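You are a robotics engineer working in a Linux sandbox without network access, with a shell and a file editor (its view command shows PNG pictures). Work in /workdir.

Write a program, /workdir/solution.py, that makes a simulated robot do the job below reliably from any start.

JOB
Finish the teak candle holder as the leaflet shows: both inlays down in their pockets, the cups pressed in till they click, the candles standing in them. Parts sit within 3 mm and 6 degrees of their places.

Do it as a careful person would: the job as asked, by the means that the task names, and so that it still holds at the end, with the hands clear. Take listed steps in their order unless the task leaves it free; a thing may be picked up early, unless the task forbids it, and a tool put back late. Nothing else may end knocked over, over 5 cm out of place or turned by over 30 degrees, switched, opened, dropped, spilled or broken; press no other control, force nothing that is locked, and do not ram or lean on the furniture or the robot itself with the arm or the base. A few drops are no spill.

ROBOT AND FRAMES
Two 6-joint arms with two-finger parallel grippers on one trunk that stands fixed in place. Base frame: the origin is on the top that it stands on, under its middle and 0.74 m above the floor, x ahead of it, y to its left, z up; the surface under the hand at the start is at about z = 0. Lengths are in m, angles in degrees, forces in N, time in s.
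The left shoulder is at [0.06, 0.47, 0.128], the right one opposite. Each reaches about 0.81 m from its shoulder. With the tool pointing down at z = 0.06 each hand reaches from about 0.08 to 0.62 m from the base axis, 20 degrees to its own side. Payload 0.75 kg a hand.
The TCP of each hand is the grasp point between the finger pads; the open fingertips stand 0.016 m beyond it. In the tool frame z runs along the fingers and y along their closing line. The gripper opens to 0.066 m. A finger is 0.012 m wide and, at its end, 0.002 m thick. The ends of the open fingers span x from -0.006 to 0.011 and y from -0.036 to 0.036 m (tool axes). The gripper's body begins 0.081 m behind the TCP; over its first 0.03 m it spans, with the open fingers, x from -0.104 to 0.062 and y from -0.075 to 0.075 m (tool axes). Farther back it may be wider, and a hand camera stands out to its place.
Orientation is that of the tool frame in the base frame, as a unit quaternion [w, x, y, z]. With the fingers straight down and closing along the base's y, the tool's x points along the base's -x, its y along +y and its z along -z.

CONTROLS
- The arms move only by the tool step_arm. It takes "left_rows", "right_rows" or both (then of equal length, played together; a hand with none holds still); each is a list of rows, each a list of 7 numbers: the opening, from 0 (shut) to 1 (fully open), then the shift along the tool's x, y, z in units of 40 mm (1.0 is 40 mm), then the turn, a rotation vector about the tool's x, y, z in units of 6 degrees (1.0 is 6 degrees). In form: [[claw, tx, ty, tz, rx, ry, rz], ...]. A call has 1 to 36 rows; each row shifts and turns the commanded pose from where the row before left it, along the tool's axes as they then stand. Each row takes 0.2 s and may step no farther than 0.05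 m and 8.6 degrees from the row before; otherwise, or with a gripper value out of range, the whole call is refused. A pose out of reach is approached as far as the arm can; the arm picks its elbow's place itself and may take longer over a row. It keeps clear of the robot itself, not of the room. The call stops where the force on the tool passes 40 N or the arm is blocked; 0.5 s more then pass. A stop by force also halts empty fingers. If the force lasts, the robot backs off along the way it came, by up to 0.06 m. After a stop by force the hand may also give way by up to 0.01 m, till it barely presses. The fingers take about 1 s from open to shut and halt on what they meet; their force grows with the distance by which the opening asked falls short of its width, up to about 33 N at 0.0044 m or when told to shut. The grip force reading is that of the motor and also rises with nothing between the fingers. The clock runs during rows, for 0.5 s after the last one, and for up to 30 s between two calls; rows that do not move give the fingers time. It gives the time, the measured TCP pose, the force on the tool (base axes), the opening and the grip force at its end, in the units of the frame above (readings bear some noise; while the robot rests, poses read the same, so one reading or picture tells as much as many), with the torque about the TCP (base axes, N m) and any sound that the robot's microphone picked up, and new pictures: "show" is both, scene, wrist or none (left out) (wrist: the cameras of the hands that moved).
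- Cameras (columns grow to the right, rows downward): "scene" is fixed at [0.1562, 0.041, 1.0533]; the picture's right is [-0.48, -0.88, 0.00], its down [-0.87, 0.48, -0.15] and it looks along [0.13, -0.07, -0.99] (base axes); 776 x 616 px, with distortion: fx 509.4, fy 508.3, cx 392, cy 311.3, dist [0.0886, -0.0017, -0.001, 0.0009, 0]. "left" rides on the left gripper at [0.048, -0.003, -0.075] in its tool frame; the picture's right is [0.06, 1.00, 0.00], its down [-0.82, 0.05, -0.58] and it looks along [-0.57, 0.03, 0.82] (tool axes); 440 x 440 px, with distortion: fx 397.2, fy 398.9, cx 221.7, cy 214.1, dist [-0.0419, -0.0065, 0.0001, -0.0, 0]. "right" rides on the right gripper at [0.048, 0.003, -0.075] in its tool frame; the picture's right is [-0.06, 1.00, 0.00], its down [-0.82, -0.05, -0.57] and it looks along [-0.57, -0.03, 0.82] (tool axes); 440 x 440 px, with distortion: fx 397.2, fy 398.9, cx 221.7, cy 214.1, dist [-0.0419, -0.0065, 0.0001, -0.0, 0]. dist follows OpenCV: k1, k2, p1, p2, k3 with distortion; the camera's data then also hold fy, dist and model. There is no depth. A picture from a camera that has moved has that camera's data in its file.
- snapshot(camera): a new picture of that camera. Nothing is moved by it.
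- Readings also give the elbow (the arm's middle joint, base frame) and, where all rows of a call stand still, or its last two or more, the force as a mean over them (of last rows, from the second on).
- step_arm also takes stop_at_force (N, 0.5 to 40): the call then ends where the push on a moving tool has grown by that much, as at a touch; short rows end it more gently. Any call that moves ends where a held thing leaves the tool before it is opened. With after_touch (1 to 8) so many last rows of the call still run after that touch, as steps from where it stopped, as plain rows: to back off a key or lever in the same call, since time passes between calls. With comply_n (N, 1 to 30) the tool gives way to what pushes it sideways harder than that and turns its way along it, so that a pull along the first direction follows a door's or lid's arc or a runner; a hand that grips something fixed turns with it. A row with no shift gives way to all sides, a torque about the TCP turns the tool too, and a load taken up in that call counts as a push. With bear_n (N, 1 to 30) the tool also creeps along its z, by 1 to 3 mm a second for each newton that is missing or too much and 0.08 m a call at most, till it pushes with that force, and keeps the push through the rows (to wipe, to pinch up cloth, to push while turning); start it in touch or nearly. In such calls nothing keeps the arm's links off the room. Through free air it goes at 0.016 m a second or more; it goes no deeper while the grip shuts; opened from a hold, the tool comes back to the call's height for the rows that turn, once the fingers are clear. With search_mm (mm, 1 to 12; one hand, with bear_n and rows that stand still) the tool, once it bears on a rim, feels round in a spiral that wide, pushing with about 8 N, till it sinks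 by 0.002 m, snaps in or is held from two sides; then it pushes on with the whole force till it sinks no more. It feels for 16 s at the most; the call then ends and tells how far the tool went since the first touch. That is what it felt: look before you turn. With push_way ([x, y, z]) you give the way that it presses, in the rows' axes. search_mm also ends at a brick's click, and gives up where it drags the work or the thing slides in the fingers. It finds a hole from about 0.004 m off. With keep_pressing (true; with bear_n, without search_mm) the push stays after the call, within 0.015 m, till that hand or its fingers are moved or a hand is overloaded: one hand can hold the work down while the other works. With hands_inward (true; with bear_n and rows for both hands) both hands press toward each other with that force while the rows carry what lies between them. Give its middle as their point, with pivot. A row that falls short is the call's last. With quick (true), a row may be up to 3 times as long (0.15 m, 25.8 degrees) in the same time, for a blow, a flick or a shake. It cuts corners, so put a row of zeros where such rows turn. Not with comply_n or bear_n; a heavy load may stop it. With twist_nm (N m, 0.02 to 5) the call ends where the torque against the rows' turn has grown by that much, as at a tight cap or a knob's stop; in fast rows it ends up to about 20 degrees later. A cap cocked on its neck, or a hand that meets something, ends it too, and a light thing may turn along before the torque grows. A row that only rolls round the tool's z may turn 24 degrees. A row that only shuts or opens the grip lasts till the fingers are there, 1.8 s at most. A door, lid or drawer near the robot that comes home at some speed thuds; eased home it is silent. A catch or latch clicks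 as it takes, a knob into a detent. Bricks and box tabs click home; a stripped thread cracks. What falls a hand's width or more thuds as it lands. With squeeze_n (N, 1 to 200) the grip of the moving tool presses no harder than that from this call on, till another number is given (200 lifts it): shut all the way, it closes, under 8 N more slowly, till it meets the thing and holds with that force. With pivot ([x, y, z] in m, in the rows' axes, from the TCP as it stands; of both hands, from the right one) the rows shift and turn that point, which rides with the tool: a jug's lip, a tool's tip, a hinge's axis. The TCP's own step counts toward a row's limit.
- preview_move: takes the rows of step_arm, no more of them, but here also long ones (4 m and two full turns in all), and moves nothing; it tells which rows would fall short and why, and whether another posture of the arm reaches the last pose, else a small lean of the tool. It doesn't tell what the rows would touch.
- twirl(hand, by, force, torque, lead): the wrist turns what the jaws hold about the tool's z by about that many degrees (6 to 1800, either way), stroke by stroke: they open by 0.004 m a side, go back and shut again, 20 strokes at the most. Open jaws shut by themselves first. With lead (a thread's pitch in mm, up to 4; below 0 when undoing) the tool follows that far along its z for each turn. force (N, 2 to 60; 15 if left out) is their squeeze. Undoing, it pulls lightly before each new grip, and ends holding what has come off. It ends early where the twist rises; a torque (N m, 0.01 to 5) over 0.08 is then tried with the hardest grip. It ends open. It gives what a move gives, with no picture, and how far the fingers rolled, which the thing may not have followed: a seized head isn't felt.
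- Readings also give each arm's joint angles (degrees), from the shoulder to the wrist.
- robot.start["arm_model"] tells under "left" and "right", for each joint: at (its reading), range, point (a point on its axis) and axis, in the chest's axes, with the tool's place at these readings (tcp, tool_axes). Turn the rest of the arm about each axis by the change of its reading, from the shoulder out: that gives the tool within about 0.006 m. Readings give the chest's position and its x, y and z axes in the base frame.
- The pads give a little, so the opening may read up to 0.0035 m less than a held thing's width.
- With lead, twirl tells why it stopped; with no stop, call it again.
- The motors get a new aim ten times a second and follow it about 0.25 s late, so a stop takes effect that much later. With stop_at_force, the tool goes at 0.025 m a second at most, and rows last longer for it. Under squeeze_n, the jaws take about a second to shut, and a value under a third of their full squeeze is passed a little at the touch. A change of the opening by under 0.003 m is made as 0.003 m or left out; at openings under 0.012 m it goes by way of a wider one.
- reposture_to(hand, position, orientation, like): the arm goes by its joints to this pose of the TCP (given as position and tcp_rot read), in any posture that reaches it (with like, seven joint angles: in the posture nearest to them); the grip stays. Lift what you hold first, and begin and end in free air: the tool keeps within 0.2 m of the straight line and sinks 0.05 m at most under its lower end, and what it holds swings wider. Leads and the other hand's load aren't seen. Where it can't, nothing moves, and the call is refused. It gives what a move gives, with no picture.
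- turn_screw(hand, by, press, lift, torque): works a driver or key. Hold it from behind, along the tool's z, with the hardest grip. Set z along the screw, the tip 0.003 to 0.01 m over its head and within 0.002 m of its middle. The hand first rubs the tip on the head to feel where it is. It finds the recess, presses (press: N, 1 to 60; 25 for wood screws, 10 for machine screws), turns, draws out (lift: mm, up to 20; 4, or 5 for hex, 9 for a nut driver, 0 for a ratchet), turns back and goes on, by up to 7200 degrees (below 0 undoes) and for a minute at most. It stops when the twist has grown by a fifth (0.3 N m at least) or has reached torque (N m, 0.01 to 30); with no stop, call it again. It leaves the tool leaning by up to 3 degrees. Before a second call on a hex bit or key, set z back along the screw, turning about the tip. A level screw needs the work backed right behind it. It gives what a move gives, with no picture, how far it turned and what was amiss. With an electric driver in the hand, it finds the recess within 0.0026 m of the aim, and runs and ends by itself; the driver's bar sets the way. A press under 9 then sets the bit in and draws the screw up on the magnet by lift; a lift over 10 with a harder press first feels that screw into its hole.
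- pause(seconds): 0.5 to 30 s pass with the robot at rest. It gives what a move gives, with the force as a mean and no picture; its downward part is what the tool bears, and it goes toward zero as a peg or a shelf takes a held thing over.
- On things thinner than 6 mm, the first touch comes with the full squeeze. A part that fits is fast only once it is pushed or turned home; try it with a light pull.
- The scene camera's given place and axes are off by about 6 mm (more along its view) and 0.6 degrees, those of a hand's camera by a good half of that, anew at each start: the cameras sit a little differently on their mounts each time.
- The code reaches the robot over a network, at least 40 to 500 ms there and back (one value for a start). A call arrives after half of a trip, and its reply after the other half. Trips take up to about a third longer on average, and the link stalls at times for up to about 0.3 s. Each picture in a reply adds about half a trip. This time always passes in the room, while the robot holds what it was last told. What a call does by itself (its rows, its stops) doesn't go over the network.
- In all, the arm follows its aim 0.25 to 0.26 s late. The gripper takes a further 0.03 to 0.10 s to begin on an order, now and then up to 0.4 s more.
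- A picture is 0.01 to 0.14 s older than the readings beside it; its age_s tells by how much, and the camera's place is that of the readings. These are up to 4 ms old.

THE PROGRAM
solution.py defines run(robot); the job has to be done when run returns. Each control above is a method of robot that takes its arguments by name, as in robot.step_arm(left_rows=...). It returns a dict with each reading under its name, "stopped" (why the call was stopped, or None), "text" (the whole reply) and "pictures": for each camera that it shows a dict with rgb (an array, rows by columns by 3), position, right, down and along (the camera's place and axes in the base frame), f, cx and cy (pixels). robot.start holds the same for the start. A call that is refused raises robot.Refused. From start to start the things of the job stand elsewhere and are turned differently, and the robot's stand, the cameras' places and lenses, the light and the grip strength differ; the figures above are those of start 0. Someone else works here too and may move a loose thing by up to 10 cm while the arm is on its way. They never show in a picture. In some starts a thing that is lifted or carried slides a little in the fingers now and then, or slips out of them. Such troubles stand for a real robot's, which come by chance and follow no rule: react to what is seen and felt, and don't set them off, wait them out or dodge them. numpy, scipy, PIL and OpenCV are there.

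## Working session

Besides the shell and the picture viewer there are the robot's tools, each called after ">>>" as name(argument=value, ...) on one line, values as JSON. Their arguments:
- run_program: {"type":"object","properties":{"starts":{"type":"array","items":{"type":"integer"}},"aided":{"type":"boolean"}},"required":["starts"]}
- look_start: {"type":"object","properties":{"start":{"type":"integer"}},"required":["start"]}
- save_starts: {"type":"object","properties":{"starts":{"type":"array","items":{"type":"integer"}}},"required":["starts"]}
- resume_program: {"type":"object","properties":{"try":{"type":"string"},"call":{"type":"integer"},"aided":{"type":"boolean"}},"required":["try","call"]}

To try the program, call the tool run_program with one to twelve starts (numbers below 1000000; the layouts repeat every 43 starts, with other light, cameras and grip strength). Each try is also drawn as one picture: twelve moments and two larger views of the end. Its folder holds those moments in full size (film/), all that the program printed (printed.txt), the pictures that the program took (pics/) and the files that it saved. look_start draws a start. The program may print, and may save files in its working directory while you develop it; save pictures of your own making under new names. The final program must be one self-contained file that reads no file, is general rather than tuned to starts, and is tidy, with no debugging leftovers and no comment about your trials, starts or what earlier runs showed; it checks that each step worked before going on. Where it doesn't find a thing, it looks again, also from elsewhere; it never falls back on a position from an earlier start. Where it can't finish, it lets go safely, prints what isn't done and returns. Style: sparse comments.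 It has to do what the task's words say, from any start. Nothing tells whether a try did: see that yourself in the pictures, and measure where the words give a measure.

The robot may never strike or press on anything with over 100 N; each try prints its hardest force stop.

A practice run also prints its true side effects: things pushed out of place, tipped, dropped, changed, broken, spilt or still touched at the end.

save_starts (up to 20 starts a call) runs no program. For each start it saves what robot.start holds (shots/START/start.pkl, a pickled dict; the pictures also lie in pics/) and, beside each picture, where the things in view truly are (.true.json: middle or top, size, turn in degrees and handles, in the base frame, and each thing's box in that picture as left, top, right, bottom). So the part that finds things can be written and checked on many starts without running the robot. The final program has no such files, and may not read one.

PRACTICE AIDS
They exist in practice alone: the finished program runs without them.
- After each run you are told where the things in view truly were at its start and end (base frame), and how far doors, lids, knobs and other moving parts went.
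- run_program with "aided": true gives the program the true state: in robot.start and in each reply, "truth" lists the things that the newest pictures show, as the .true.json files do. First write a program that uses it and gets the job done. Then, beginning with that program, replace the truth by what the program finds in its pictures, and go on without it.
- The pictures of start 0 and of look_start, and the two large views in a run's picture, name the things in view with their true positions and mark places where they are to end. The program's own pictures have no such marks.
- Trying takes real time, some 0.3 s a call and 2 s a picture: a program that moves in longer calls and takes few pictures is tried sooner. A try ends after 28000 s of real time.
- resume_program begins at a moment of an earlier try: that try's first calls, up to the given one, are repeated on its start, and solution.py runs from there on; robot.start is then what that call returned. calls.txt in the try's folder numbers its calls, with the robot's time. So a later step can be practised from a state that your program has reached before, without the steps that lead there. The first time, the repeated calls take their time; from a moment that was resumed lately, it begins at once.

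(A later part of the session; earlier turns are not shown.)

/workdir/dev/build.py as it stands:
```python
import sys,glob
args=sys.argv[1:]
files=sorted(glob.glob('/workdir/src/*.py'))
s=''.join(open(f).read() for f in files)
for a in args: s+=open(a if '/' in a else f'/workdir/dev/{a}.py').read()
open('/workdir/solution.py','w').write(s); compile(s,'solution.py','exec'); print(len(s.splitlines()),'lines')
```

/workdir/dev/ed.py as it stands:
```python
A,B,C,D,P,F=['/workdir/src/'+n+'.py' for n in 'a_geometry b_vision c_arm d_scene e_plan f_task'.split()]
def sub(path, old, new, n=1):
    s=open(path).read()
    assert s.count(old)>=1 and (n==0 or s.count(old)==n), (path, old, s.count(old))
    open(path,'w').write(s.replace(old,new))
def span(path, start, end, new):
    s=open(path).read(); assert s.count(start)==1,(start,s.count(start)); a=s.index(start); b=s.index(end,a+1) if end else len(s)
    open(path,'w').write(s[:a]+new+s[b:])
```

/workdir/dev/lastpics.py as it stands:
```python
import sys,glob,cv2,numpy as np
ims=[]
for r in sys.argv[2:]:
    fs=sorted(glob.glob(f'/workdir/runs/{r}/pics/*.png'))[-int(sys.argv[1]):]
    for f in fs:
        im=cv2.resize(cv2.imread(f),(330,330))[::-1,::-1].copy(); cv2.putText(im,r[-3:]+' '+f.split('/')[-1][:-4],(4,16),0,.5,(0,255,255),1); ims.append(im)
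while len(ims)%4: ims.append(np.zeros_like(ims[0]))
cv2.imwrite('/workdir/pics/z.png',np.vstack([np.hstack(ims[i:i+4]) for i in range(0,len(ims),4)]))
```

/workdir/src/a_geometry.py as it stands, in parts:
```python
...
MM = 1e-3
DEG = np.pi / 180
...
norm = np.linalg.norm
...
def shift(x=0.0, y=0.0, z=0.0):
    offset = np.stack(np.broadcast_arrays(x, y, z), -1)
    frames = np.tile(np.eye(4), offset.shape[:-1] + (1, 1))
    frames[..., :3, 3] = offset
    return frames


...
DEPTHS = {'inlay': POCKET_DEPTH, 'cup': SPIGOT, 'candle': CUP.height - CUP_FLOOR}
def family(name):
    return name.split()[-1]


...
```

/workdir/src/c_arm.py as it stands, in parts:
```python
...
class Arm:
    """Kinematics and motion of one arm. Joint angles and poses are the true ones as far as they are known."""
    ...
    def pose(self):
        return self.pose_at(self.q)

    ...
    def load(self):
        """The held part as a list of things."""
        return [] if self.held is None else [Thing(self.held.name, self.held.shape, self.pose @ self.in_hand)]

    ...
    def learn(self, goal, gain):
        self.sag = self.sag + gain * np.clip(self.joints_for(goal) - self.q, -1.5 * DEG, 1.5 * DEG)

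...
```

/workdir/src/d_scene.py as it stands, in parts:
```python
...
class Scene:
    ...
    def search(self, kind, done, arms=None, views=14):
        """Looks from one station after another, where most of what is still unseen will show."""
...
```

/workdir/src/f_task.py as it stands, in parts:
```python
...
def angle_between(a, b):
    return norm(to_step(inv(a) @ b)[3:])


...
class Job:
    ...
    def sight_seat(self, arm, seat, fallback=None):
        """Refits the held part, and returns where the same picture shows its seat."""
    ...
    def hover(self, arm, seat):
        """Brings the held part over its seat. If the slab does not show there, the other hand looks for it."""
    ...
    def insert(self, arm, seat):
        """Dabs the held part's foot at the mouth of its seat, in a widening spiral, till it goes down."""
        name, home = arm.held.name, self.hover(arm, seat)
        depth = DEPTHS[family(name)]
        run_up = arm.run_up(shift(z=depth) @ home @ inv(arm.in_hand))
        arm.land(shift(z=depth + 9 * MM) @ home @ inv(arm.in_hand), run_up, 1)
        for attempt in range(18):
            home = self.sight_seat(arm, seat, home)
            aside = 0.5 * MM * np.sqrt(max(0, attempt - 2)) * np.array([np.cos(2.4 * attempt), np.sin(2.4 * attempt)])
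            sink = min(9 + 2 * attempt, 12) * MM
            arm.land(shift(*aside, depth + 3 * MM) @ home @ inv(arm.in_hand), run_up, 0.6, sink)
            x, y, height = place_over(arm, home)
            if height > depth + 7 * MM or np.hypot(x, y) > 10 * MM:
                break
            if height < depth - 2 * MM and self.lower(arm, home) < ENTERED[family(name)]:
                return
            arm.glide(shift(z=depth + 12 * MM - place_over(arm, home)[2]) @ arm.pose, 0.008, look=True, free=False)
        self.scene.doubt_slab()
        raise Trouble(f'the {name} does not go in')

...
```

>>> run_program(starts=[250,251,252,253,254,255,256,257,261,266,273,277], aided=false)

```text
start 250: the program ran to its end; ended at 468 s after 184 calls; force stops 0; side effects: none; picture: runs/032_start250/film.png
truly, at the start (base frame, m): teak slab middle [0.303, -0.08, 0.054], turned -35.0 degrees; butterfly inlay middle [0.412, 0.136, 0.021], turned 99.0 degrees; butterfly inlay middle [0.298, 0.342, 0.021], turned 11.0 degrees; short candle middle [0.373, -0.3, 0.064], turned -89.0 degrees; middling candle middle [0.373, -0.365, 0.079], turned -89.0 degrees; tall candle middle [0.372, -0.235, 0.094], turned -89.0 degrees; brass candle cup middle [0.481, 0.027, 0.028], turned 93.0 degrees; brass candle cup middle [0.335, 0.223, 0.028], turned -152.0 degrees; brass candle cup middle [0.413, 0.27, 0.028], turned -113.0 degrees; candle work board middle [0.369, -0.03, 0.017], turned -89.0 degrees; candle holder leaflet middle [0.66, -0.021, 0.133], turned -91.0 degrees
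truly, at the end (base frame, m): teak slab middle [0.303, -0.08, 0.054], turned -35.0 degrees; butterfly inlay middle [0.264, -0.054, 0.099], turned 146.0 degrees; butterfly inlay middle [0.342, -0.107, 0.099], turned -35.0 degrees; short candle middle [0.224, -0.027, 0.142], turned -96.0 degrees; middling candle middle [0.302, -0.08, 0.157], turned -47.0 degrees; tall candle middle [0.381, -0.134, 0.172], turned -71.0 degrees; brass candle cup middle [0.303, -0.08, 0.1], turned 61.0 degrees; brass candle cup middle [0.225, -0.026, 0.1], turned -156.0 degrees; brass candle cup middle [0.381, -0.134, 0.1], turned -120.0 degrees
The candle holder is finished.

start 251: the program ran to its end; ended at 397 s after 147 calls; force stops 0; side effects: none; picture: runs/032_start251/film.png
truly, at the start (base frame, m): teak slab middle [0.302, -0.049, 0.054], turned 2.0 degrees; butterfly inlay middle [0.275, 0.207, 0.021], turned 167.0 degrees; butterfly inlay middle [0.267, 0.389, 0.021], turned 45.0 degrees; short candle middle [0.353, -0.237, 0.064], turned -89.0 degrees; middling candle middle [0.354, -0.302, 0.079], turned -89.0 degrees; tall candle middle [0.352, -0.172, 0.094], turned -89.0 degrees; brass candle cup middle [0.29, 0.121, 0.028], turned -115.0 degrees; brass candle cup middle [0.363, 0.269, 0.028], turned 137.0 degrees; brass candle cup middle [0.375, 0.156, 0.028], turned 48.0 degrees; candle work board middle [0.348, 0.033, 0.017], turned -89.0 degrees; candle holder leaflet middle [0.657, 0.04, 0.133], turned -87.0 degrees
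truly, at the end (base frame, m): teak slab middle [0.302, -0.049, 0.054], turned 2.0 degrees; butterfly inlay middle [0.254, -0.05, 0.099], turned -178.0 degrees; butterfly inlay middle [0.349, -0.048, 0.099], turned -178.0 degrees; short candle middle [0.206, -0.053, 0.142], turned -47.0 degrees; middling candle middle [0.301, -0.049, 0.157], turned -61.0 degrees; tall candle middle [0.397, -0.045, 0.172], turned 111.0 degrees; brass candle cup middle [0.207, -0.052, 0.1], turned -129.0 degrees; brass candle cup middle [0.302, -0.049, 0.1], turned 119.0 degrees; brass candle cup middle [0.397, -0.046, 0.1], turned 20.0 degrees
The candle holder is finished.

start 252: the program ran to its end; ended at 489 s after 175 calls; force stops 0; side effects: none; picture: runs/032_start252/film.png
truly, at the start (base frame, m): teak slab middle [0.347, -0.044, 0.054], turned 2.0 degrees; butterfly inlay middle [0.396, 0.089, 0.021], turned 162.0 degrees; butterfly inlay middle [0.09, 0.232, 0.012], turned 44.0 degrees; short candle middle [0.372, -0.285, 0.064], turned -90.0 degrees; middling candle middle [0.372, -0.35, 0.079], turned -90.0 degrees; tall candle middle [0.372, -0.22, 0.094], turned -90.0 degrees; brass candle cup middle [0.458, 0.255, 0.028], turned 167.0 degrees; brass candle cup middle [0.338, 0.381, 0.028], turned 75.0 degrees; brass candle cup middle [0.257, 0.091, 0.028], turned -42.0 degrees; candle work board middle [0.372, -0.015, 0.017], turned -90.0 degrees; candle holder leaflet middle [0.662, -0.015, 0.133], turned -90.0 degrees
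truly, at the end (base frame, m): teak slab middle [0.347, -0.044, 0.054], turned 2.0 degrees; butterfly inlay middle [0.299, -0.045, 0.099], turned -178.0 degrees; butterfly inlay middle [0.394, -0.042, 0.099], turned 2.0 degrees; short candle middle [0.251, -0.047, 0.142], turned -59.0 degrees; middling candle middle [0.347, -0.044, 0.157], turned 154.0 degrees; tall candle middle [0.442, -0.041, 0.172], turned 144.0 degrees; brass candle cup middle [0.442, -0.041, 0.1], turned 167.0 degrees; brass candle cup middle [0.252, -0.047, 0.1], turned 0.0 degrees; brass candle cup middle [0.347, -0.044, 0.1], turned -47.0 degrees
The candle holder is finished.

start 253: the program ran to its end; ended at 436 s after 170 calls; force stops 0; side effects: none; picture: runs/032_start253/film.png
truly, at the start (base frame, m): teak slab middle [0.318, -0.02, 0.054], turned 172.0 degrees; butterfly inlay middle [0.281, 0.234, 0.021], turned 2.0 degrees; butterfly inlay middle [0.256, 0.402, 0.021], turned -36.0 degrees; short candle middle [0.372, -0.261, 0.064], turned -88.0 degrees; middling candle middle [0.374, -0.326, 0.079], turned -88.0 degrees; tall candle middle [0.369, -0.196, 0.094], turned -88.0 degrees; brass candle cup middle [0.346, 0.353, 0.028], turned -38.0 degrees; brass candle cup middle [0.441, 0.103, 0.028], turned -14.0 degrees; brass candle cup middle [0.222, 0.148, 0.028], turned -16.0 degrees; candle work board middle [0.362, 0.008, 0.017], turned -88.0 degrees; candle holder leaflet middle [0.662, 0.035, 0.133], turned -90.0 degrees
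truly, at the end (base frame, m): teak slab middle [0.318, -0.021, 0.054], turned 172.0 degrees; butterfly inlay middle [0.365, -0.027, 0.099], turned 172.0 degrees; butterfly inlay middle [0.271, -0.014, 0.099], turned -8.0 degrees; short candle middle [0.224, -0.007, 0.142], turned -59.0 degrees; middling candle middle [0.318, -0.02, 0.157], turned -161.0 degrees; tall candle middle [0.411, -0.034, 0.172], turned 122.0 degrees; brass candle cup middle [0.318, -0.021, 0.1], turned -86.0 degrees; brass candle cup middle [0.412, -0.034, 0.1], turned -50.0 degrees; brass candle cup middle [0.224, -0.007, 0.1], turned -47.0 degrees
Setback: lost sight of the cup
Setback: the cup is not where it was
Setback: the cup is not where it was
The candle holder is finished.

start 254: the program ran to its end; ended at 660 s after 250 calls; force stops 0; side effects: none; picture: runs/032_start254/film.png
truly, at the start (base frame, m): teak slab middle [0.342, -0.123, 0.054], turned 175.0 degrees; butterfly inlay middle [0.216, 0.083, 0.021], turned -14.0 degrees; butterfly inlay middle [0.213, 0.243, 0.021], turned -120.0 degrees; short candle middle [0.347, -0.336, 0.064], turned -90.0 degrees; middling candle middle [0.347, -0.401, 0.079], turned -90.0 degrees; tall candle middle [0.348, -0.271, 0.094], turned -90.0 degrees; brass candle cup middle [0.434, 0.272, 0.028], turned 134.0 degrees; brass candle cup middle [0.407, 0.001, 0.028], turned -147.0 degrees; brass candle cup middle [0.445, 0.088, 0.028], turned -3.0 degrees; candle work board middle [0.349, -0.066, 0.017], turned -90.0 degrees; candle holder leaflet middle [0.645, -0.135, 0.133], turned -90.0 degrees
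truly, at the end (base frame, m): teak slab middle [0.342, -0.122, 0.054], turned 175.0 degrees; butterfly inlay middle [0.295, -0.118, 0.099], turned 175.0 degrees; butterfly inlay middle [0.39, -0.126, 0.099], turned -5.0 degrees; short candle middle [0.247, -0.114, 0.142], turned -102.0 degrees; middling candle middle [0.342, -0.122, 0.157], turned -51.0 degrees; tall candle middle [0.437, -0.13, 0.172], turned 121.0 degrees; brass candle cup middle [0.437, -0.131, 0.1], turned 120.0 degrees; brass candle cup middle [0.342, -0.122, 0.1], turned -162.0 degrees; brass candle cup middle [0.247, -0.114, 0.1], turned -44.0 degrees
Setback: the short candle does not go in
The candle holder is finished.

start 255: the program ran to its end; ended at 570 s after 187 calls; force stops 0; side effects: none; picture: runs/032_start255/film.png
truly, at the start (base frame, m): teak slab middle [0.343, -0.034, 0.054], turned -92.0 degrees; butterfly inlay middle [0.44, -0.016, 0.021], turned -36.0 degrees; butterfly inlay middle [0.254, 0.28, 0.021], turned 66.0 degrees; short candle middle [0.354, -0.304, 0.064], turned -92.0 degrees; middling candle middle [0.353, -0.369, 0.079], turned -92.0 degrees; tall candle middle [0.356, -0.239, 0.094], turned -92.0 degrees; brass candle cup middle [0.261, 0.088, 0.028], turned 118.0 degrees; brass candle cup middle [0.427, 0.175, 0.028], turned 28.0 degrees; brass candle cup middle [0.279, 0.164, 0.028], turned -121.0 degrees; candle work board middle [0.363, -0.034, 0.017], turned -92.0 degrees; candle holder leaflet middle [0.667, -0.005, 0.133], turned -89.0 degrees
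truly, at the end (base frame, m): teak slab middle [0.343, -0.034, 0.054], turned -92.0 degrees; butterfly inlay middle [0.341, -0.081, 0.099], turned -91.0 degrees; butterfly inlay middle [0.344, 0.014, 0.099], turned 88.0 degrees; short candle middle [0.346, 0.061, 0.142], turned -156.0 degrees; middling candle middle [0.342, -0.034, 0.157], turned -135.0 degrees; tall candle middle [0.34, -0.129, 0.172], turned -92.0 degrees; brass candle cup middle [0.34, -0.129, 0.1], turned -178.0 degrees; brass candle cup middle [0.346, 0.061, 0.1], turned -4.0 degrees; brass candle cup middle [0.343, -0.034, 0.1], turned -103.0 degrees
The candle holder is finished.

start 256: the program ran to its end; ended at 508 s after 168 calls; force stops 0; side effects: none; picture: runs/032_start256/film.png
truly, at the start (base frame, m): teak slab middle [0.338, -0.021, 0.054], turned 86.0 degrees; butterfly inlay middle [0.418, 0.394, 0.021], turned -88.0 degrees; butterfly inlay middle [0.322, 0.335, 0.021], turned 84.0 degrees; short candle middle [0.368, -0.262, 0.064], turned -90.0 degrees; middling candle middle [0.369, -0.327, 0.079], turned -90.0 degrees; tall candle middle [0.368, -0.197, 0.094], turned -90.0 degrees; brass candle cup middle [0.22, 0.141, 0.028], turned 129.0 degrees; brass candle cup middle [0.258, 0.243, 0.028], turned -9.0 degrees; brass candle cup middle [0.409, 0.221, 0.028], turned 135.0 degrees; candle work board middle [0.366, 0.008, 0.017], turned -90.0 degrees; candle holder leaflet middle [0.665, -0.035, 0.133], turned -90.0 degrees
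truly, at the end (base frame, m): teak slab middle [0.339, -0.021, 0.054], turned 86.0 degrees; butterfly inlay middle [0.335, -0.069, 0.099], turned -94.0 degrees; butterfly inlay middle [0.342, 0.026, 0.099], turned 86.0 degrees; short candle middle [0.345, 0.074, 0.142], turned 20.0 degrees; middling candle middle [0.339, -0.022, 0.157], turned -70.0 degrees; tall candle middle [0.332, -0.116, 0.172], turned -88.0 degrees; brass candle cup middle [0.346, 0.073, 0.1], turned 102.0 degrees; brass candle cup middle [0.332, -0.116, 0.1], turned 107.0 degrees; brass candle cup middle [0.339, -0.021, 0.1], turned 146.0 degrees
The candle holder is finished.

start 257: the program ran to its end; ended at 539 s after 181 calls; force stops 0; side effects: none; picture: runs/032_start257/film.png
truly, at the start (base frame, m): teak slab middle [0.398, 0.049, 0.054], turned 160.0 degrees; butterfly inlay middle [0.44, 0.356, 0.021], turned -85.0 degrees; butterfly inlay middle [0.31, 0.423, 0.012], turned -69.0 degrees; short candle middle [0.373, -0.282, 0.064], turned -90.0 degrees; middling candle middle [0.372, -0.347, 0.079], turned -90.0 degrees; tall candle middle [0.373, -0.217, 0.094], turned -90.0 degrees; brass candle cup middle [0.345, 0.336, 0.028], turned 98.0 degrees; brass candle cup middle [0.442, 0.251, 0.028], turned -82.0 degrees; brass candle cup middle [0.174, 0.144, 0.017], turned 89.0 degrees
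truly, at the end (base frame, m): teak slab middle [0.398, 0.05, 0.054], turned 160.0 degrees; butterfly inlay middle [0.353, 0.065, 0.099], turned -20.0 degrees; butterfly inlay middle [0.443, 0.033, 0.099], turned 161.0 degrees; short candle middle [0.309, 0.081, 0.142], turned 18.0 degrees; middling candle middle [0.398, 0.049, 0.157], turned 132.0 degrees; tall candle middle [0.487, 0.018, 0.172], turned 137.0 degrees; brass candle cup middle [0.398, 0.05, 0.1], turned 48.0 degrees; brass candle cup middle [0.309, 0.082, 0.1], turned -83.0 degrees; brass candle cup middle [0.487, 0.018, 0.1], turned 176.0 degrees
Setback: lost sight of the inlay
Setback: the inlay is not where it was
The candle holder is finished.

start 261: the program ran to its end; ended at 622 s after 220 calls; force stops 0; side effects: none; picture: runs/032_start261/film.png
truly, at the start (base frame, m): teak slab middle [0.392, -0.084, 0.054], turned -37.0 degrees; butterfly inlay middle [0.411, 0.146, 0.021], turned 14.0 degrees; butterfly inlay middle [0.166, 0.252, 0.012], turned 118.0 degrees; short candle middle [0.37, -0.311, 0.064], turned -90.0 degrees; middling candle middle [0.37, -0.376, 0.079], turned -90.0 degrees; tall candle middle [0.37, -0.246, 0.094], turned -90.0 degrees; brass candle cup middle [0.202, 0.089, 0.028], turned 113.0 degrees; brass candle cup middle [0.262, 0.101, 0.028], turned 118.0 degrees; brass candle cup middle [0.169, 0.166, 0.017], turned 124.0 degrees; candle work board middle [0.37, -0.041, 0.017], turned -90.0 degrees; candle holder leaflet middle [0.662, -0.015, 0.133], turned -90.0 degrees
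truly, at the end (base frame, m): teak slab middle [0.393, -0.083, 0.054], turned -37.0 degrees; butterfly inlay middle [0.355, -0.055, 0.099], turned -38.0 degrees; butterfly inlay middle [0.43, -0.112, 0.099], turned -37.0 degrees; short candle middle [0.317, -0.026, 0.142], turned -102.0 degrees; middling candle middle [0.393, -0.084, 0.157], turned -73.0 degrees; tall candle middle [0.469, -0.141, 0.172], turned 118.0 degrees; brass candle cup middle [0.393, -0.083, 0.1], turned 88.0 degrees; brass candle cup middle [0.317, -0.026, 0.1], turned 128.0 degrees; brass candle cup middle [0.468, -0.141, 0.1], turned -138.0 degrees
The candle holder is finished.

start 266: the program ran to its end; ended at 669 s after 194 calls; force stops 0; side effects: none; picture: runs/032_start266/film.png
truly, at the start (base frame, m): teak slab middle [0.448, -0.19, 0.054], turned -89.0 degrees; butterfly inlay middle [0.225, 0.114, 0.021], turned 23.0 degrees; butterfly inlay middle [0.321, 0.423, 0.012], turned 85.0 degrees; short candle middle [0.372, -0.283, 0.064], turned -90.0 degrees; middling candle middle [0.372, -0.348, 0.079], turned -90.0 degrees; tall candle middle [0.373, -0.218, 0.094], turned -90.0 degrees; brass candle cup middle [0.313, 0.182, 0.028], turned -134.0 degrees; brass candle cup middle [0.469, 0.06, 0.028], turned 95.0 degrees; brass candle cup middle [0.45, 0.337, 0.028], turned 130.0 degrees; candle work board middle [0.374, -0.013, 0.017], turned -90.0 degrees; candle holder leaflet middle [0.662, -0.015, 0.133], turned -90.0 degrees
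truly, at the end (base frame, m): teak slab middle [0.449, -0.189, 0.054], turned -89.0 degrees; butterfly inlay middle [0.448, -0.141, 0.099], turned 91.0 degrees; butterfly inlay middle [0.45, -0.237, 0.099], turned 91.0 degrees; short candle middle [0.447, -0.093, 0.142], turned -109.0 degrees; middling candle middle [0.448, -0.188, 0.157], turned -73.0 degrees; tall candle middle [0.45, -0.284, 0.172], turned -114.0 degrees; brass candle cup middle [0.45, -0.284, 0.1], turned -154.0 degrees; brass candle cup middle [0.447, -0.094, 0.1], turned 7.0 degrees; brass candle cup middle [0.449, -0.189, 0.1], turned 67.0 degrees
The candle holder is finished.

start 273: the program ran to its end; ended at 612 s after 202 calls; force stops 0; side effects: none; picture: runs/032_start273/film.png
truly, at the start (base frame, m): teak slab middle [0.457, -0.198, 0.054], turned -89.0 degrees; butterfly inlay middle [0.444, 0.34, 0.021], turned -162.0 degrees; butterfly inlay middle [0.314, 0.26, 0.021], turned 30.0 degrees; short candle middle [0.372, -0.285, 0.064], turned -90.0 degrees; middling candle middle [0.372, -0.35, 0.079], turned -90.0 degrees; tall candle middle [0.372, -0.22, 0.094], turned -90.0 degrees; brass candle cup middle [0.289, 0.098, 0.028], turned -46.0 degrees; brass candle cup middle [0.471, 0.052, 0.028], turned -28.0 degrees; brass candle cup middle [0.337, 0.376, 0.028], turned -121.0 degrees; candle work board middle [0.372, -0.015, 0.017], turned -90.0 degrees; candle holder leaflet middle [0.666, -0.057, 0.133], turned -91.0 degrees
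truly, at the end (base frame, m): teak slab middle [0.457, -0.198, 0.054], turned -89.0 degrees; short candle middle [0.455, -0.103, 0.142], turned -141.0 degrees; middling candle middle [0.457, -0.198, 0.157], turned -74.0 degrees; tall candle middle [0.459, -0.293, 0.172], turned -108.0 degrees; brass candle cup middle [0.459, -0.293, 0.1], turned -94.0 degrees; brass candle cup middle [0.455, -0.103, 0.1], turned -88.0 degrees; brass candle cup middle [0.457, -0.198, 0.1], turned 166.0 degrees
The candle holder is finished.

start 277: the program ran to its end; ended at 709 s after 234 calls; force stops 0; side effects: none; picture: runs/032_start277/film.png
truly, at the start (base frame, m): teak slab middle [0.387, -0.147, 0.054], turned 179.0 degrees; butterfly inlay middle [0.483, 0.273, 0.021], turned 57.0 degrees; butterfly inlay middle [0.304, 0.214, 0.021], turned 79.0 degrees; short candle middle [0.36, -0.297, 0.064], turned -92.0 degrees; middling candle middle [0.358, -0.362, 0.079], turned -92.0 degrees; tall candle middle [0.362, -0.232, 0.094], turned -92.0 degrees; brass candle cup middle [0.369, 0.29, 0.028], turned 140.0 degrees; brass candle cup middle [0.457, 0.348, 0.028], turned -66.0 degrees; brass candle cup middle [0.478, 0.149, 0.028], turned -36.0 degrees; candle work board middle [0.368, -0.028, 0.017], turned -92.0 degrees; candle holder leaflet middle [0.662, -0.015, 0.133], turned -90.0 degrees
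truly, at the end (base frame, m): teak slab middle [0.387, -0.147, 0.054], turned 179.0 degrees; butterfly inlay middle [0.435, -0.148, 0.099], turned 179.0 degrees; butterfly inlay middle [0.34, -0.147, 0.099], turned -1.0 degrees; short candle middle [0.293, -0.146, 0.142], turned -68.0 degrees; middling candle middle [0.387, -0.148, 0.157], turned -63.0 degrees; tall candle middle [0.483, -0.149, 0.172], turned 115.0 degrees; brass candle cup middle [0.482, -0.149, 0.1], turned 126.0 degrees; brass candle cup middle [0.387, -0.147, 0.1], turned -102.0 degrees; brass candle cup middle [0.292, -0.146, 0.1], turned -18.0 degrees
Setback: lost sight of the cup
Setback: the cup is not where it was
The candle holder is finished.
```

```bash
cd /workdir; python3 dev/lastpics.py 1 $(cd runs; ls -d 032_*); cmp solution.py runs/032_start250/solution.py && echo same
```

```text
same
```

View /workdir/pics/z.png

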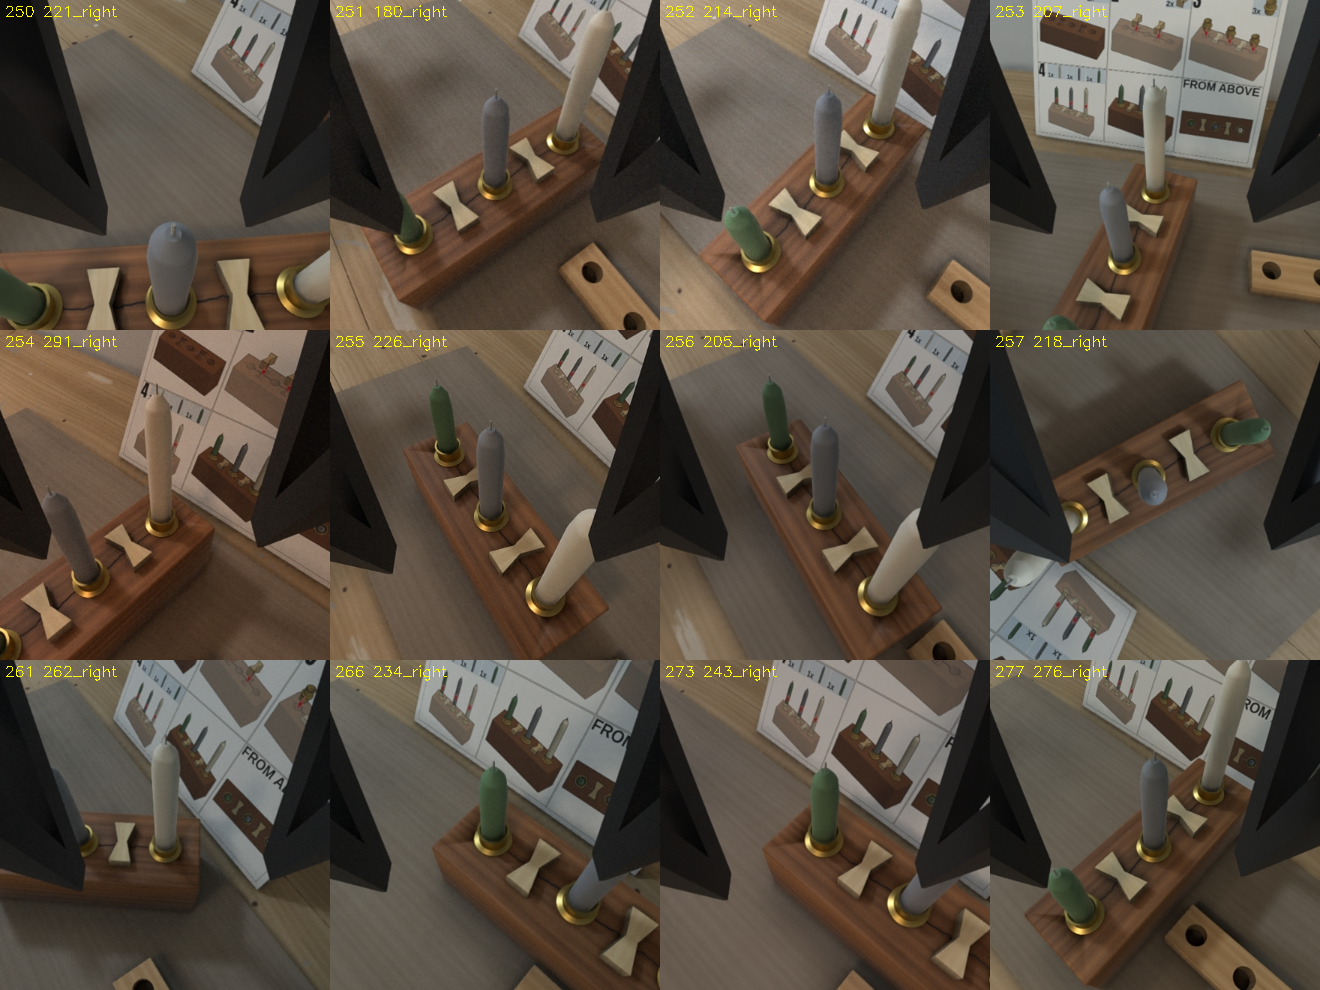

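```bash
cd /workdir && ls runs/032_start254/pics/*.png | tail -42 | xargs -n1 basename | tr '\n' ' '; python3 - <<'EOF'
import glob,cv2,numpy as np
fs=sorted(glob.glob('/workdir/runs/032_start254/pics/*.png'))[-32:]
fs=fs[:8]+fs[8:24:2]+fs[24:]
ims=[]
for f in fs:
    im=cv2.resize(cv2.imread(f),(200,200))[::-1,::-1].copy(); cv2.putText(im,f.split('/')[-1][:-4],(4,14),0,.45,(0,255,255),1); ims.append(im)
cv2.imwrite('/workdir/pics/z.png',np.vstack([np.hstack(ims[i:i+6]) for i in range(0,24,6)]))
EOF
```

```text
200_right.png 208_right.png 209_right.png 210_right.png 211_right.png 212_right.png 213_right.png 217_right.png 218_right.png 219_right.png 221_right.png 223_right.png 226_right.png 228_right.png 230_right.png 232_right.png 234_right.png 237_right.png 239_right.png 241_right.png 243_right.png 245_right.png 247_right.png 250_right.png 252_right.png 254_right.png 256_right.png 258_right.png 262_right.png 263_right.png 271_right.png 272_right.png 273_right.png 274_right.png 275_right.png 277_right.png 278_right.png 281_right.png 282_right.png 283_right.png 290_right.png 291_right.png 
```

View /workdir/pics/z.png

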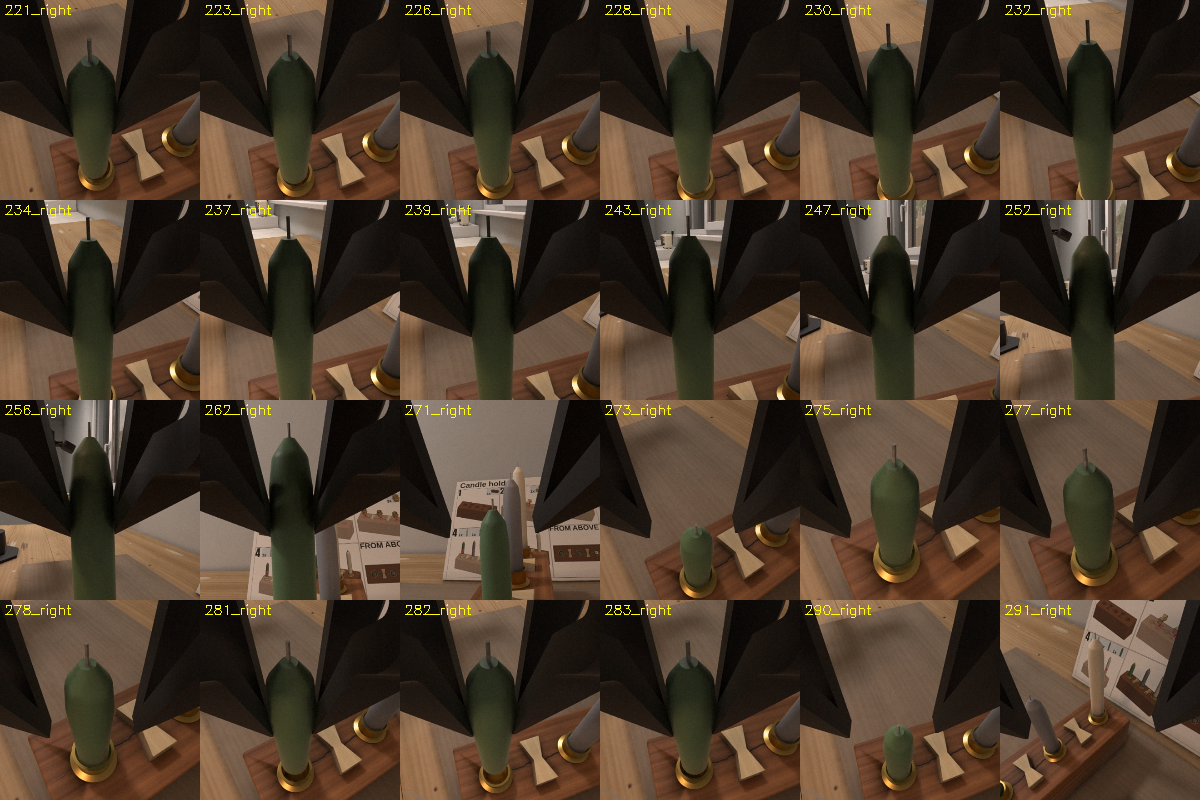

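```bash
cd /workdir; python3 dev/build.py spy shim; cat dev/t_peck.py; cat dev/t_truth.py
```

```text
2044 lines
import glob,re,sys,collections
D={'inlay':12,'cup':18,'candle':30}
out=collections.defaultdict(list)
for f in sorted(sum([glob.glob(f'runs/{r}_*/spy.txt') for r in sys.argv[1:]],[])):
    name=None;seq=[]
    for l in open(f):
        m=re.match(r'\s*\d+ plan (\w+)',l)
        if m: name=m.group(1) if m.group(1) in D else 'candle'
        m=re.search(r'(peck|low) \[(.*?)\]',l)
        if m:
            v=[float(x) for x in m.group(2).split()]; seq.append(('%.0f'%v[2]) if m.group(1)=='peck' else 'L%.0f'%v[2])
        if ('FITTED' in l or 'TROUBLE' in l) and seq: out[name].append(' '.join(seq)); seq=[]
for k,v in out.items():
    print(k,len(v),'first-time',sum(len(s.split())==2 for s in v)); print('  ',' | '.join(s for s in v if len(s.split())>2))
    print('   first',sorted(collections.Counter(s for s in v if len(s.split())==2).items()))
import sys,pickle,glob,numpy as np
run,a,b=sys.argv[1],int(sys.argv[2]),int(sys.argv[3]); pat=sys.argv[4:] 
log=pickle.load(open(glob.glob(f'/workdir/runs/{run}*')[0]+'/log.pkl','rb'))
for i in range(a,min(b+1,len(log))):
    n,kw,r=log[i]
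    side='left' if 'left_rows' in kw else 'right'
    tr=r.get('truth') or []
    s=[]
    for t in tr:
        if any(p in t['name'] for p in pat):
            s.append(t['name'].split()[0][:4]+str((np.array(t['centre'])*1e3).round().astype(int).tolist())+('/%d'%t['tilt'] if t.get('tilt') else ''))
    print(i,side[0],len(kw.get(side+'_rows',[])),'t%.1f'%r['t'],(np.array(r[side+'_position'])*1e3).round(1),r[side+'_ft_force'],'op%.1f'%(r[side+'_opening']*1e3),r.get('heard') or '',' '.join(s))
```

>>> run_program(starts=[254,219], aided=true)

```text
start 254: the program ran to its end; ended at 565 s after 210 calls; force stops 0; side effects: none; picture: runs/033_start254/film.png
truly, at the start (base frame, m): teak slab middle [0.342, -0.123, 0.054], turned 175.0 degrees; butterfly inlay middle [0.216, 0.083, 0.021], turned -14.0 degrees; butterfly inlay middle [0.213, 0.243, 0.021], turned -120.0 degrees; short candle middle [0.347, -0.336, 0.064], turned -90.0 degrees; middling candle middle [0.347, -0.401, 0.079], turned -90.0 degrees; tall candle middle [0.348, -0.271, 0.094], turned -90.0 degrees; brass candle cup middle [0.434, 0.272, 0.028], turned 134.0 degrees; brass candle cup middle [0.407, 0.001, 0.028], turned -147.0 degrees; brass candle cup middle [0.445, 0.088, 0.028], turned -3.0 degrees; candle work board middle [0.349, -0.066, 0.017], turned -90.0 degrees; candle holder leaflet middle [0.645, -0.135, 0.133], turned -90.0 degrees
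truly, at the end (base frame, m): teak slab middle [0.342, -0.121, 0.054], turned 174.0 degrees; butterfly inlay middle [0.294, -0.116, 0.099], turned 174.0 degrees; butterfly inlay middle [0.389, -0.125, 0.099], turned -6.0 degrees; short candle middle [0.247, -0.112, 0.142], turned -52.0 degrees; middling candle middle [0.341, -0.121, 0.157], turned -55.0 degrees; tall candle middle [0.436, -0.13, 0.172], turned 117.0 degrees; brass candle cup middle [0.436, -0.13, 0.1], turned 121.0 degrees; brass candle cup middle [0.342, -0.121, 0.1], turned -148.0 degrees; brass candle cup middle [0.247, -0.111, 0.1], turned -26.0 degrees
Setback: the inlay is not where it was
The candle holder is finished.
wall 854 cpu 121 pics 115

start 219: the program ran to its end; ended at 400 s after 156 calls; force stops 0; side effects: none; picture: runs/033_start219/film.png
truly, at the start (base frame, m): teak slab middle [0.413, -0.016, 0.054], turned 122.0 degrees; butterfly inlay middle [0.334, 0.293, 0.021], turned 52.0 degrees; butterfly inlay middle [0.217, 0.306, 0.021], turned 110.0 degrees; short candle middle [0.347, -0.274, 0.064], turned -92.0 degrees; middling candle middle [0.345, -0.339, 0.079], turned -92.0 degrees; tall candle middle [0.35, -0.209, 0.094], turned -92.0 degrees; brass candle cup middle [0.231, 0.133, 0.028], turned 123.0 degrees; brass candle cup middle [0.468, 0.241, 0.028], turned -149.0 degrees; brass candle cup middle [0.364, 0.382, 0.028], turned 64.0 degrees; candle work board middle [0.356, -0.004, 0.017], turned -92.0 degrees; candle holder leaflet middle [0.662, -0.015, 0.133], turned -90.0 degrees
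truly, at the end (base frame, m): teak slab middle [0.412, -0.015, 0.054], turned 122.0 degrees; butterfly inlay middle [0.437, -0.055, 0.099], turned -58.0 degrees; butterfly inlay middle [0.387, 0.026, 0.099], turned 122.0 degrees; short candle middle [0.361, 0.065, 0.142], turned -164.0 degrees; middling candle middle [0.412, -0.014, 0.157], turned -131.0 degrees; tall candle middle [0.463, -0.095, 0.172], turned -152.0 degrees; brass candle cup middle [0.463, -0.095, 0.1], turned 86.0 degrees; brass candle cup middle [0.362, 0.066, 0.1], turned -175.0 degrees; brass candle cup middle [0.412, -0.015, 0.1], turned 18.0 degrees
The candle holder is finished.
wall 677 cpu 81 pics 79
```

```bash
cd /workdir; python3 dev/t_peck.py 030 031 033 | cut -c1-900; awk '/plan short candle/{f=1} f' runs/033_start254/spy.txt | cut -c1-120 | tail -32
```

```text
inlay 52 first-time 40
   12 11 11 6 L2 | 10 L10 6 L-0 | 10 5 L-1 | 11 10 L4 11 11 11 10 L0 | 11 5 L-1 | 11 6 L-1 | 12 9 L2 | 12 3 L-2 | 10 11 6 L1 | 11 8 L7 6 L-0 | 11 4 L-1 | 11 3 L-0
   first [('10 L1', 1), ('2 L0', 1), ('5 L-0', 1), ('5 L-1', 2), ('6 L-0', 3), ('6 L-1', 3), ('6 L1', 2), ('7 L-0', 5), ('7 L-1', 6), ('7 L0', 2), ('7 L1', 1), ('8 L-0', 4), ('8 L0', 5), ('8 L1', 2), ('9 L-1', 1), ('9 L2', 1)]
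cup 78 first-time 64
   12 L12 11 L1 | 12 L12 11 L2 | 12 L12 11 L2 | 16 12 L2 | 14 L12 11 L1 | 19 18 15 L15 17 16 L2 | 17 16 L2 | 13 L12 12 L2 | 16 10 L2 | 12 L12 9 L2 | 13 L11 12 L2 | 12 L11 12 L11 12 L12 10 L2 | 12 L12 8 L2 | 19 11 L2
   first [('10 L2', 4), ('10 L4', 1), ('11 L1', 2), ('11 L2', 5), ('11 L3', 1), ('12 L-1', 1), ('12 L1', 6), ('12 L2', 18), ('12 L3', 1), ('13 L1', 6), ('13 L2', 6), ('14 L1', 3), ('14 L2', 5), ('15 L2', 3), ('16 L1', 1), ('9 L2', 1)]
candle 78 first-time 71
   30 27 L5 | 30 22 L2 | 31 25 L3 | 28 L3 26 L2 | 30 27 L3 | 31 31 22 L1 | 31 23 L3
   first [('22 L0', 1), ('23 L2', 2), ('23 L3', 1), ('24 L1', 2), ('24 L4', 2), ('25 L-0', 2), ('25 L-1', 1), ('25 L1', 4), ('25 L2', 6), ('25 L3', 3), ('25 L4', 3), ('25 L5', 4), ('25 L6', 1), ('26 L1', 3), ('26 L2', 7), ('26 L3', 7), ('26 L4', 2), ('26 L6', 1), ('27 L0', 1), ('27 L1', 1), ('27 L2', 2), ('27 L3', 3), ('27 L4', 2), ('27 L5', 2), ('28 L0', 1), ('28 L1', 1), ('28 L3', 1), ('28 L4', 2), ('28 L5', 1), ('28 L6', 2)]
192 plan short candle [ 337.9 -332.5   60.3] lean 0 right tilt 0 final 0 cost 0.0 
193 inspect short candle [ 345.5 -332.5   59.9] lean 0
193 plan short candle [ 345.5 -332.5   59.9] lean 0 right tilt 0 final 0 cost 0.0 
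194 inspect short candle [ 343.4 -333.    62.3] lean 0
200 picked open 20.2 F 32.4 off [ 0.1 -0.1  0.5  0.3  0.4 -0.4]
201   see 0.88 0.79/459 h 65.0 tip [-0.5  0.4 65.3] -0.5
202   see 0.87 0.82/411 h 38.6 tip [-0.5  0.4 65.3] -0.5
203   peck [-0.1 -0.4 23.3 -0.1 -0.   0.1]  Fz 3.6
205   low [ 0.1 -0.5  3.4 -0.1 -0.   0. ]  Fz 2.0
208 seated short candle True
208 FITTED short candle t 554.0
208 seated short candle True
208 seated middling candle True
208 seated tall candle False
209 seated tall candle True
```

```bash
cd /workdir && python3 - <<'EOF'
import glob,cv2,numpy as np,json
ims=[]
for n in (213,217,218,219,221,223,226,228):
    f=f'/workdir/runs/032_start254/pics/{n}_right.png'
    im=cv2.imread(f)[::-1,::-1][100:440,110:330].copy(); im=cv2.resize(im,None,fx=1.4,fy=1.4); cv2.putText(im,str(n),(4,14),0,.5,(0,255,255),1); ims.append(im)
    j=json.load(open(f[:-3]+'json')); print(n,np.round(np.array(j['position'])*1e3,1),np.round(j['along'],3))
cv2.imwrite('/workdir/pics/z.png',np.vstack([np.hstack(ims[i:i+4]) for i in (0,4)]))
EOF
```

```text
213 [ 304.8 -351.2  163.3] [ 0.562  0.223 -0.797]
217 [ 304.3 -351.1  211.5] [ 0.568  0.222 -0.792]
218 [ 223.7 -145.7  305. ] [ 0.341  0.488 -0.804]
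219 [ 224.1 -144.4  277.5] [ 0.332  0.487 -0.808]
221 [ 219.2 -148.1  286.3] [ 0.327  0.503 -0.8  ]
223 [ 220.3 -149.1  283.3] [ 0.333  0.531 -0.78 ]
226 [ 217.1 -158.7  281.1] [ 0.346  0.576 -0.74 ]
228 [ 216.3 -161.4  277.5] [ 0.348  0.611 -0.711]
```

View /workdir/pics/z.png

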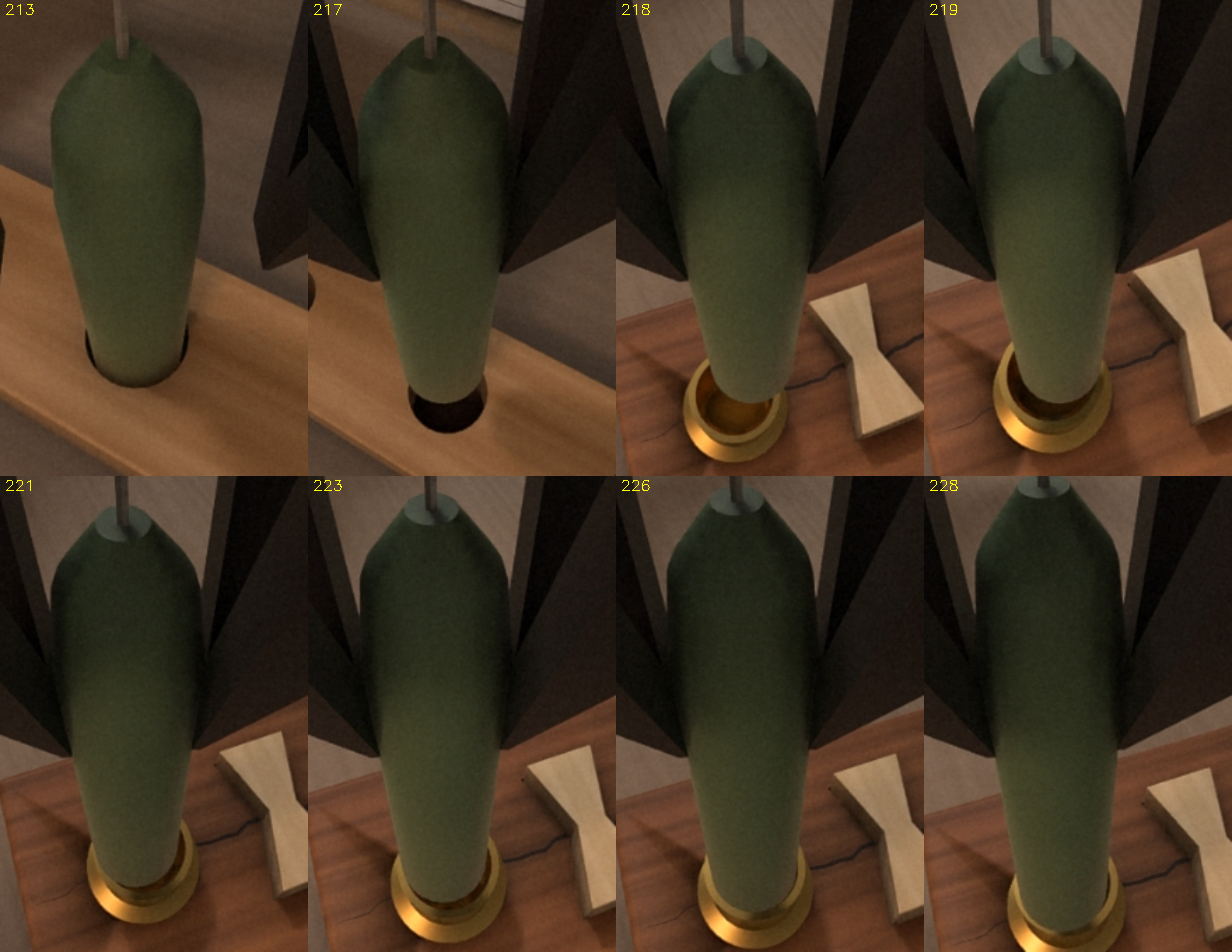

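```bash
cd /workdir && python3 - <<'EOF'
import sys; sys.path.insert(0,'dev')
from ed import *
sub(F,'''        """Dabs the held part's foot at the mouth of its seat, in a widening spiral, till it goes down."""
        name, home = arm.held.name, self.hover(arm, seat)
        depth = DEPTHS[family(name)]
''','''        """Dabs the held part's foot at the mouth of its seat, in a widening spiral, till it goes down.

        A dab on the rim can swing the part between the fingers, which counts toward what that dab missed by.
        """
        name, home = arm.held.name, self.hover(arm, seat)
        depth, planned = DEPTHS[family(name)], arm.in_hand
''')
sub(F,'''            home = self.sight_seat(arm, seat, home)
            aside =''','''            foot = arm.load[0].pose[:2, 3]
            home = self.sight_seat(arm, seat, home)
            if attempt:
                arm.learn(shift(*foot - arm.load[0].pose[:2, 3]) @ arm.pose, 0.6)
                if angle_between(planned, arm.in_hand) > 14 * DEG:
                    break
            aside =''')
EOF
cat > dev/miss.py <<'EOF'


# ======== dev: force the first dab of each insertion to miss; A/B of the swing allowance
import sys
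_M = dict(first=False, fix=True, rng=None)
_insert, _land, _learn = Job.insert, Arm.land, Arm.learn
def _ins(job, arm, seat):
    if _M['rng'] is None: _M['rng'] = np.random.default_rng(int(abs(arm.robot.start['left_ft_force'][0] * 1e3 + arm.robot.start['right_ft_force'][1] * 1e5 + arm.robot.start['left_position'][0] * 1e4))); _M['fix'] = bool(_M['rng'].integers(2))
    _M.update(first=True, fix=not _M['fix'])
    return _insert(job, arm, seat)
def _lnd(arm, goal, run_up, gain, sink=0.0):
    if sink and _M['first']:
        _M['first'] = False
        ahead = -arm.pose[:2, 0]; a = _M['rng'].choice([0, np.pi, np.pi]) + _M['rng'].normal() * .35; b = np.arctan2(ahead[1], ahead[0]) + a
        _learn(arm, shift(3.5 * MM * np.cos(b), 3.5 * MM * np.sin(b)) @ arm.pose, 1); say('MISS', arm.held.name, 'fix', int(_M['fix']), 'dir %.0f' % (a / DEG))
    return _land(arm, goal, run_up, gain, sink)
def _lrn(arm, goal, gain):
    if sys._getframe(1).f_code.co_name == 'insert':
        say('  swing %.1f' % (norm((goal - arm.pose)[:2, 3]) * 1e3))
        if not _M['fix']: return
    _learn(arm, goal, gain)
Job.insert, Arm.land, Arm.learn = _ins, _lnd, _lrn
EOF
cat > dev/t_miss.py <<'EOF'
import glob,re,sys,collections,numpy as np
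out=collections.defaultdict(list)
for f in sorted(sum([glob.glob(f'runs/{r}_*/spy.txt') for r in sys.argv[1:]],[])):
    cur=None
    for l in open(f):
        m=re.search(r'MISS (.*) fix (\d) dir (\S+)',l)
        if m: cur=dict(n=0,sw=0,bad=0,f=f[-11:-8],d=m.group(3)); out[m.group(1).split()[-1],m.group(2)].append(cur)
        if cur is None: continue
        if ' peck ' in l: cur['n']+=1
        if ' swing ' in l: cur['sw']+=float(l.split()[-1])
        if 'TROUBLE' in l: cur['bad']=1
        if 'TROUBLE' in l or 'FITTED' in l or ' plan ' in l: cur=None
for k,v in sorted(out.items()):
    print(k,len(v),'mean dabs %.1f'%np.mean([c['n'] for c in v]),' '.join('%d(%.0f)%s'%(c['n'],c['sw'],'!'+c['f'] if c['bad'] else '') for c in sorted(v,key=lambda c:c['n'])))
EOF
python3 dev/build.py spy miss shim
```

```text
2074 lines
```

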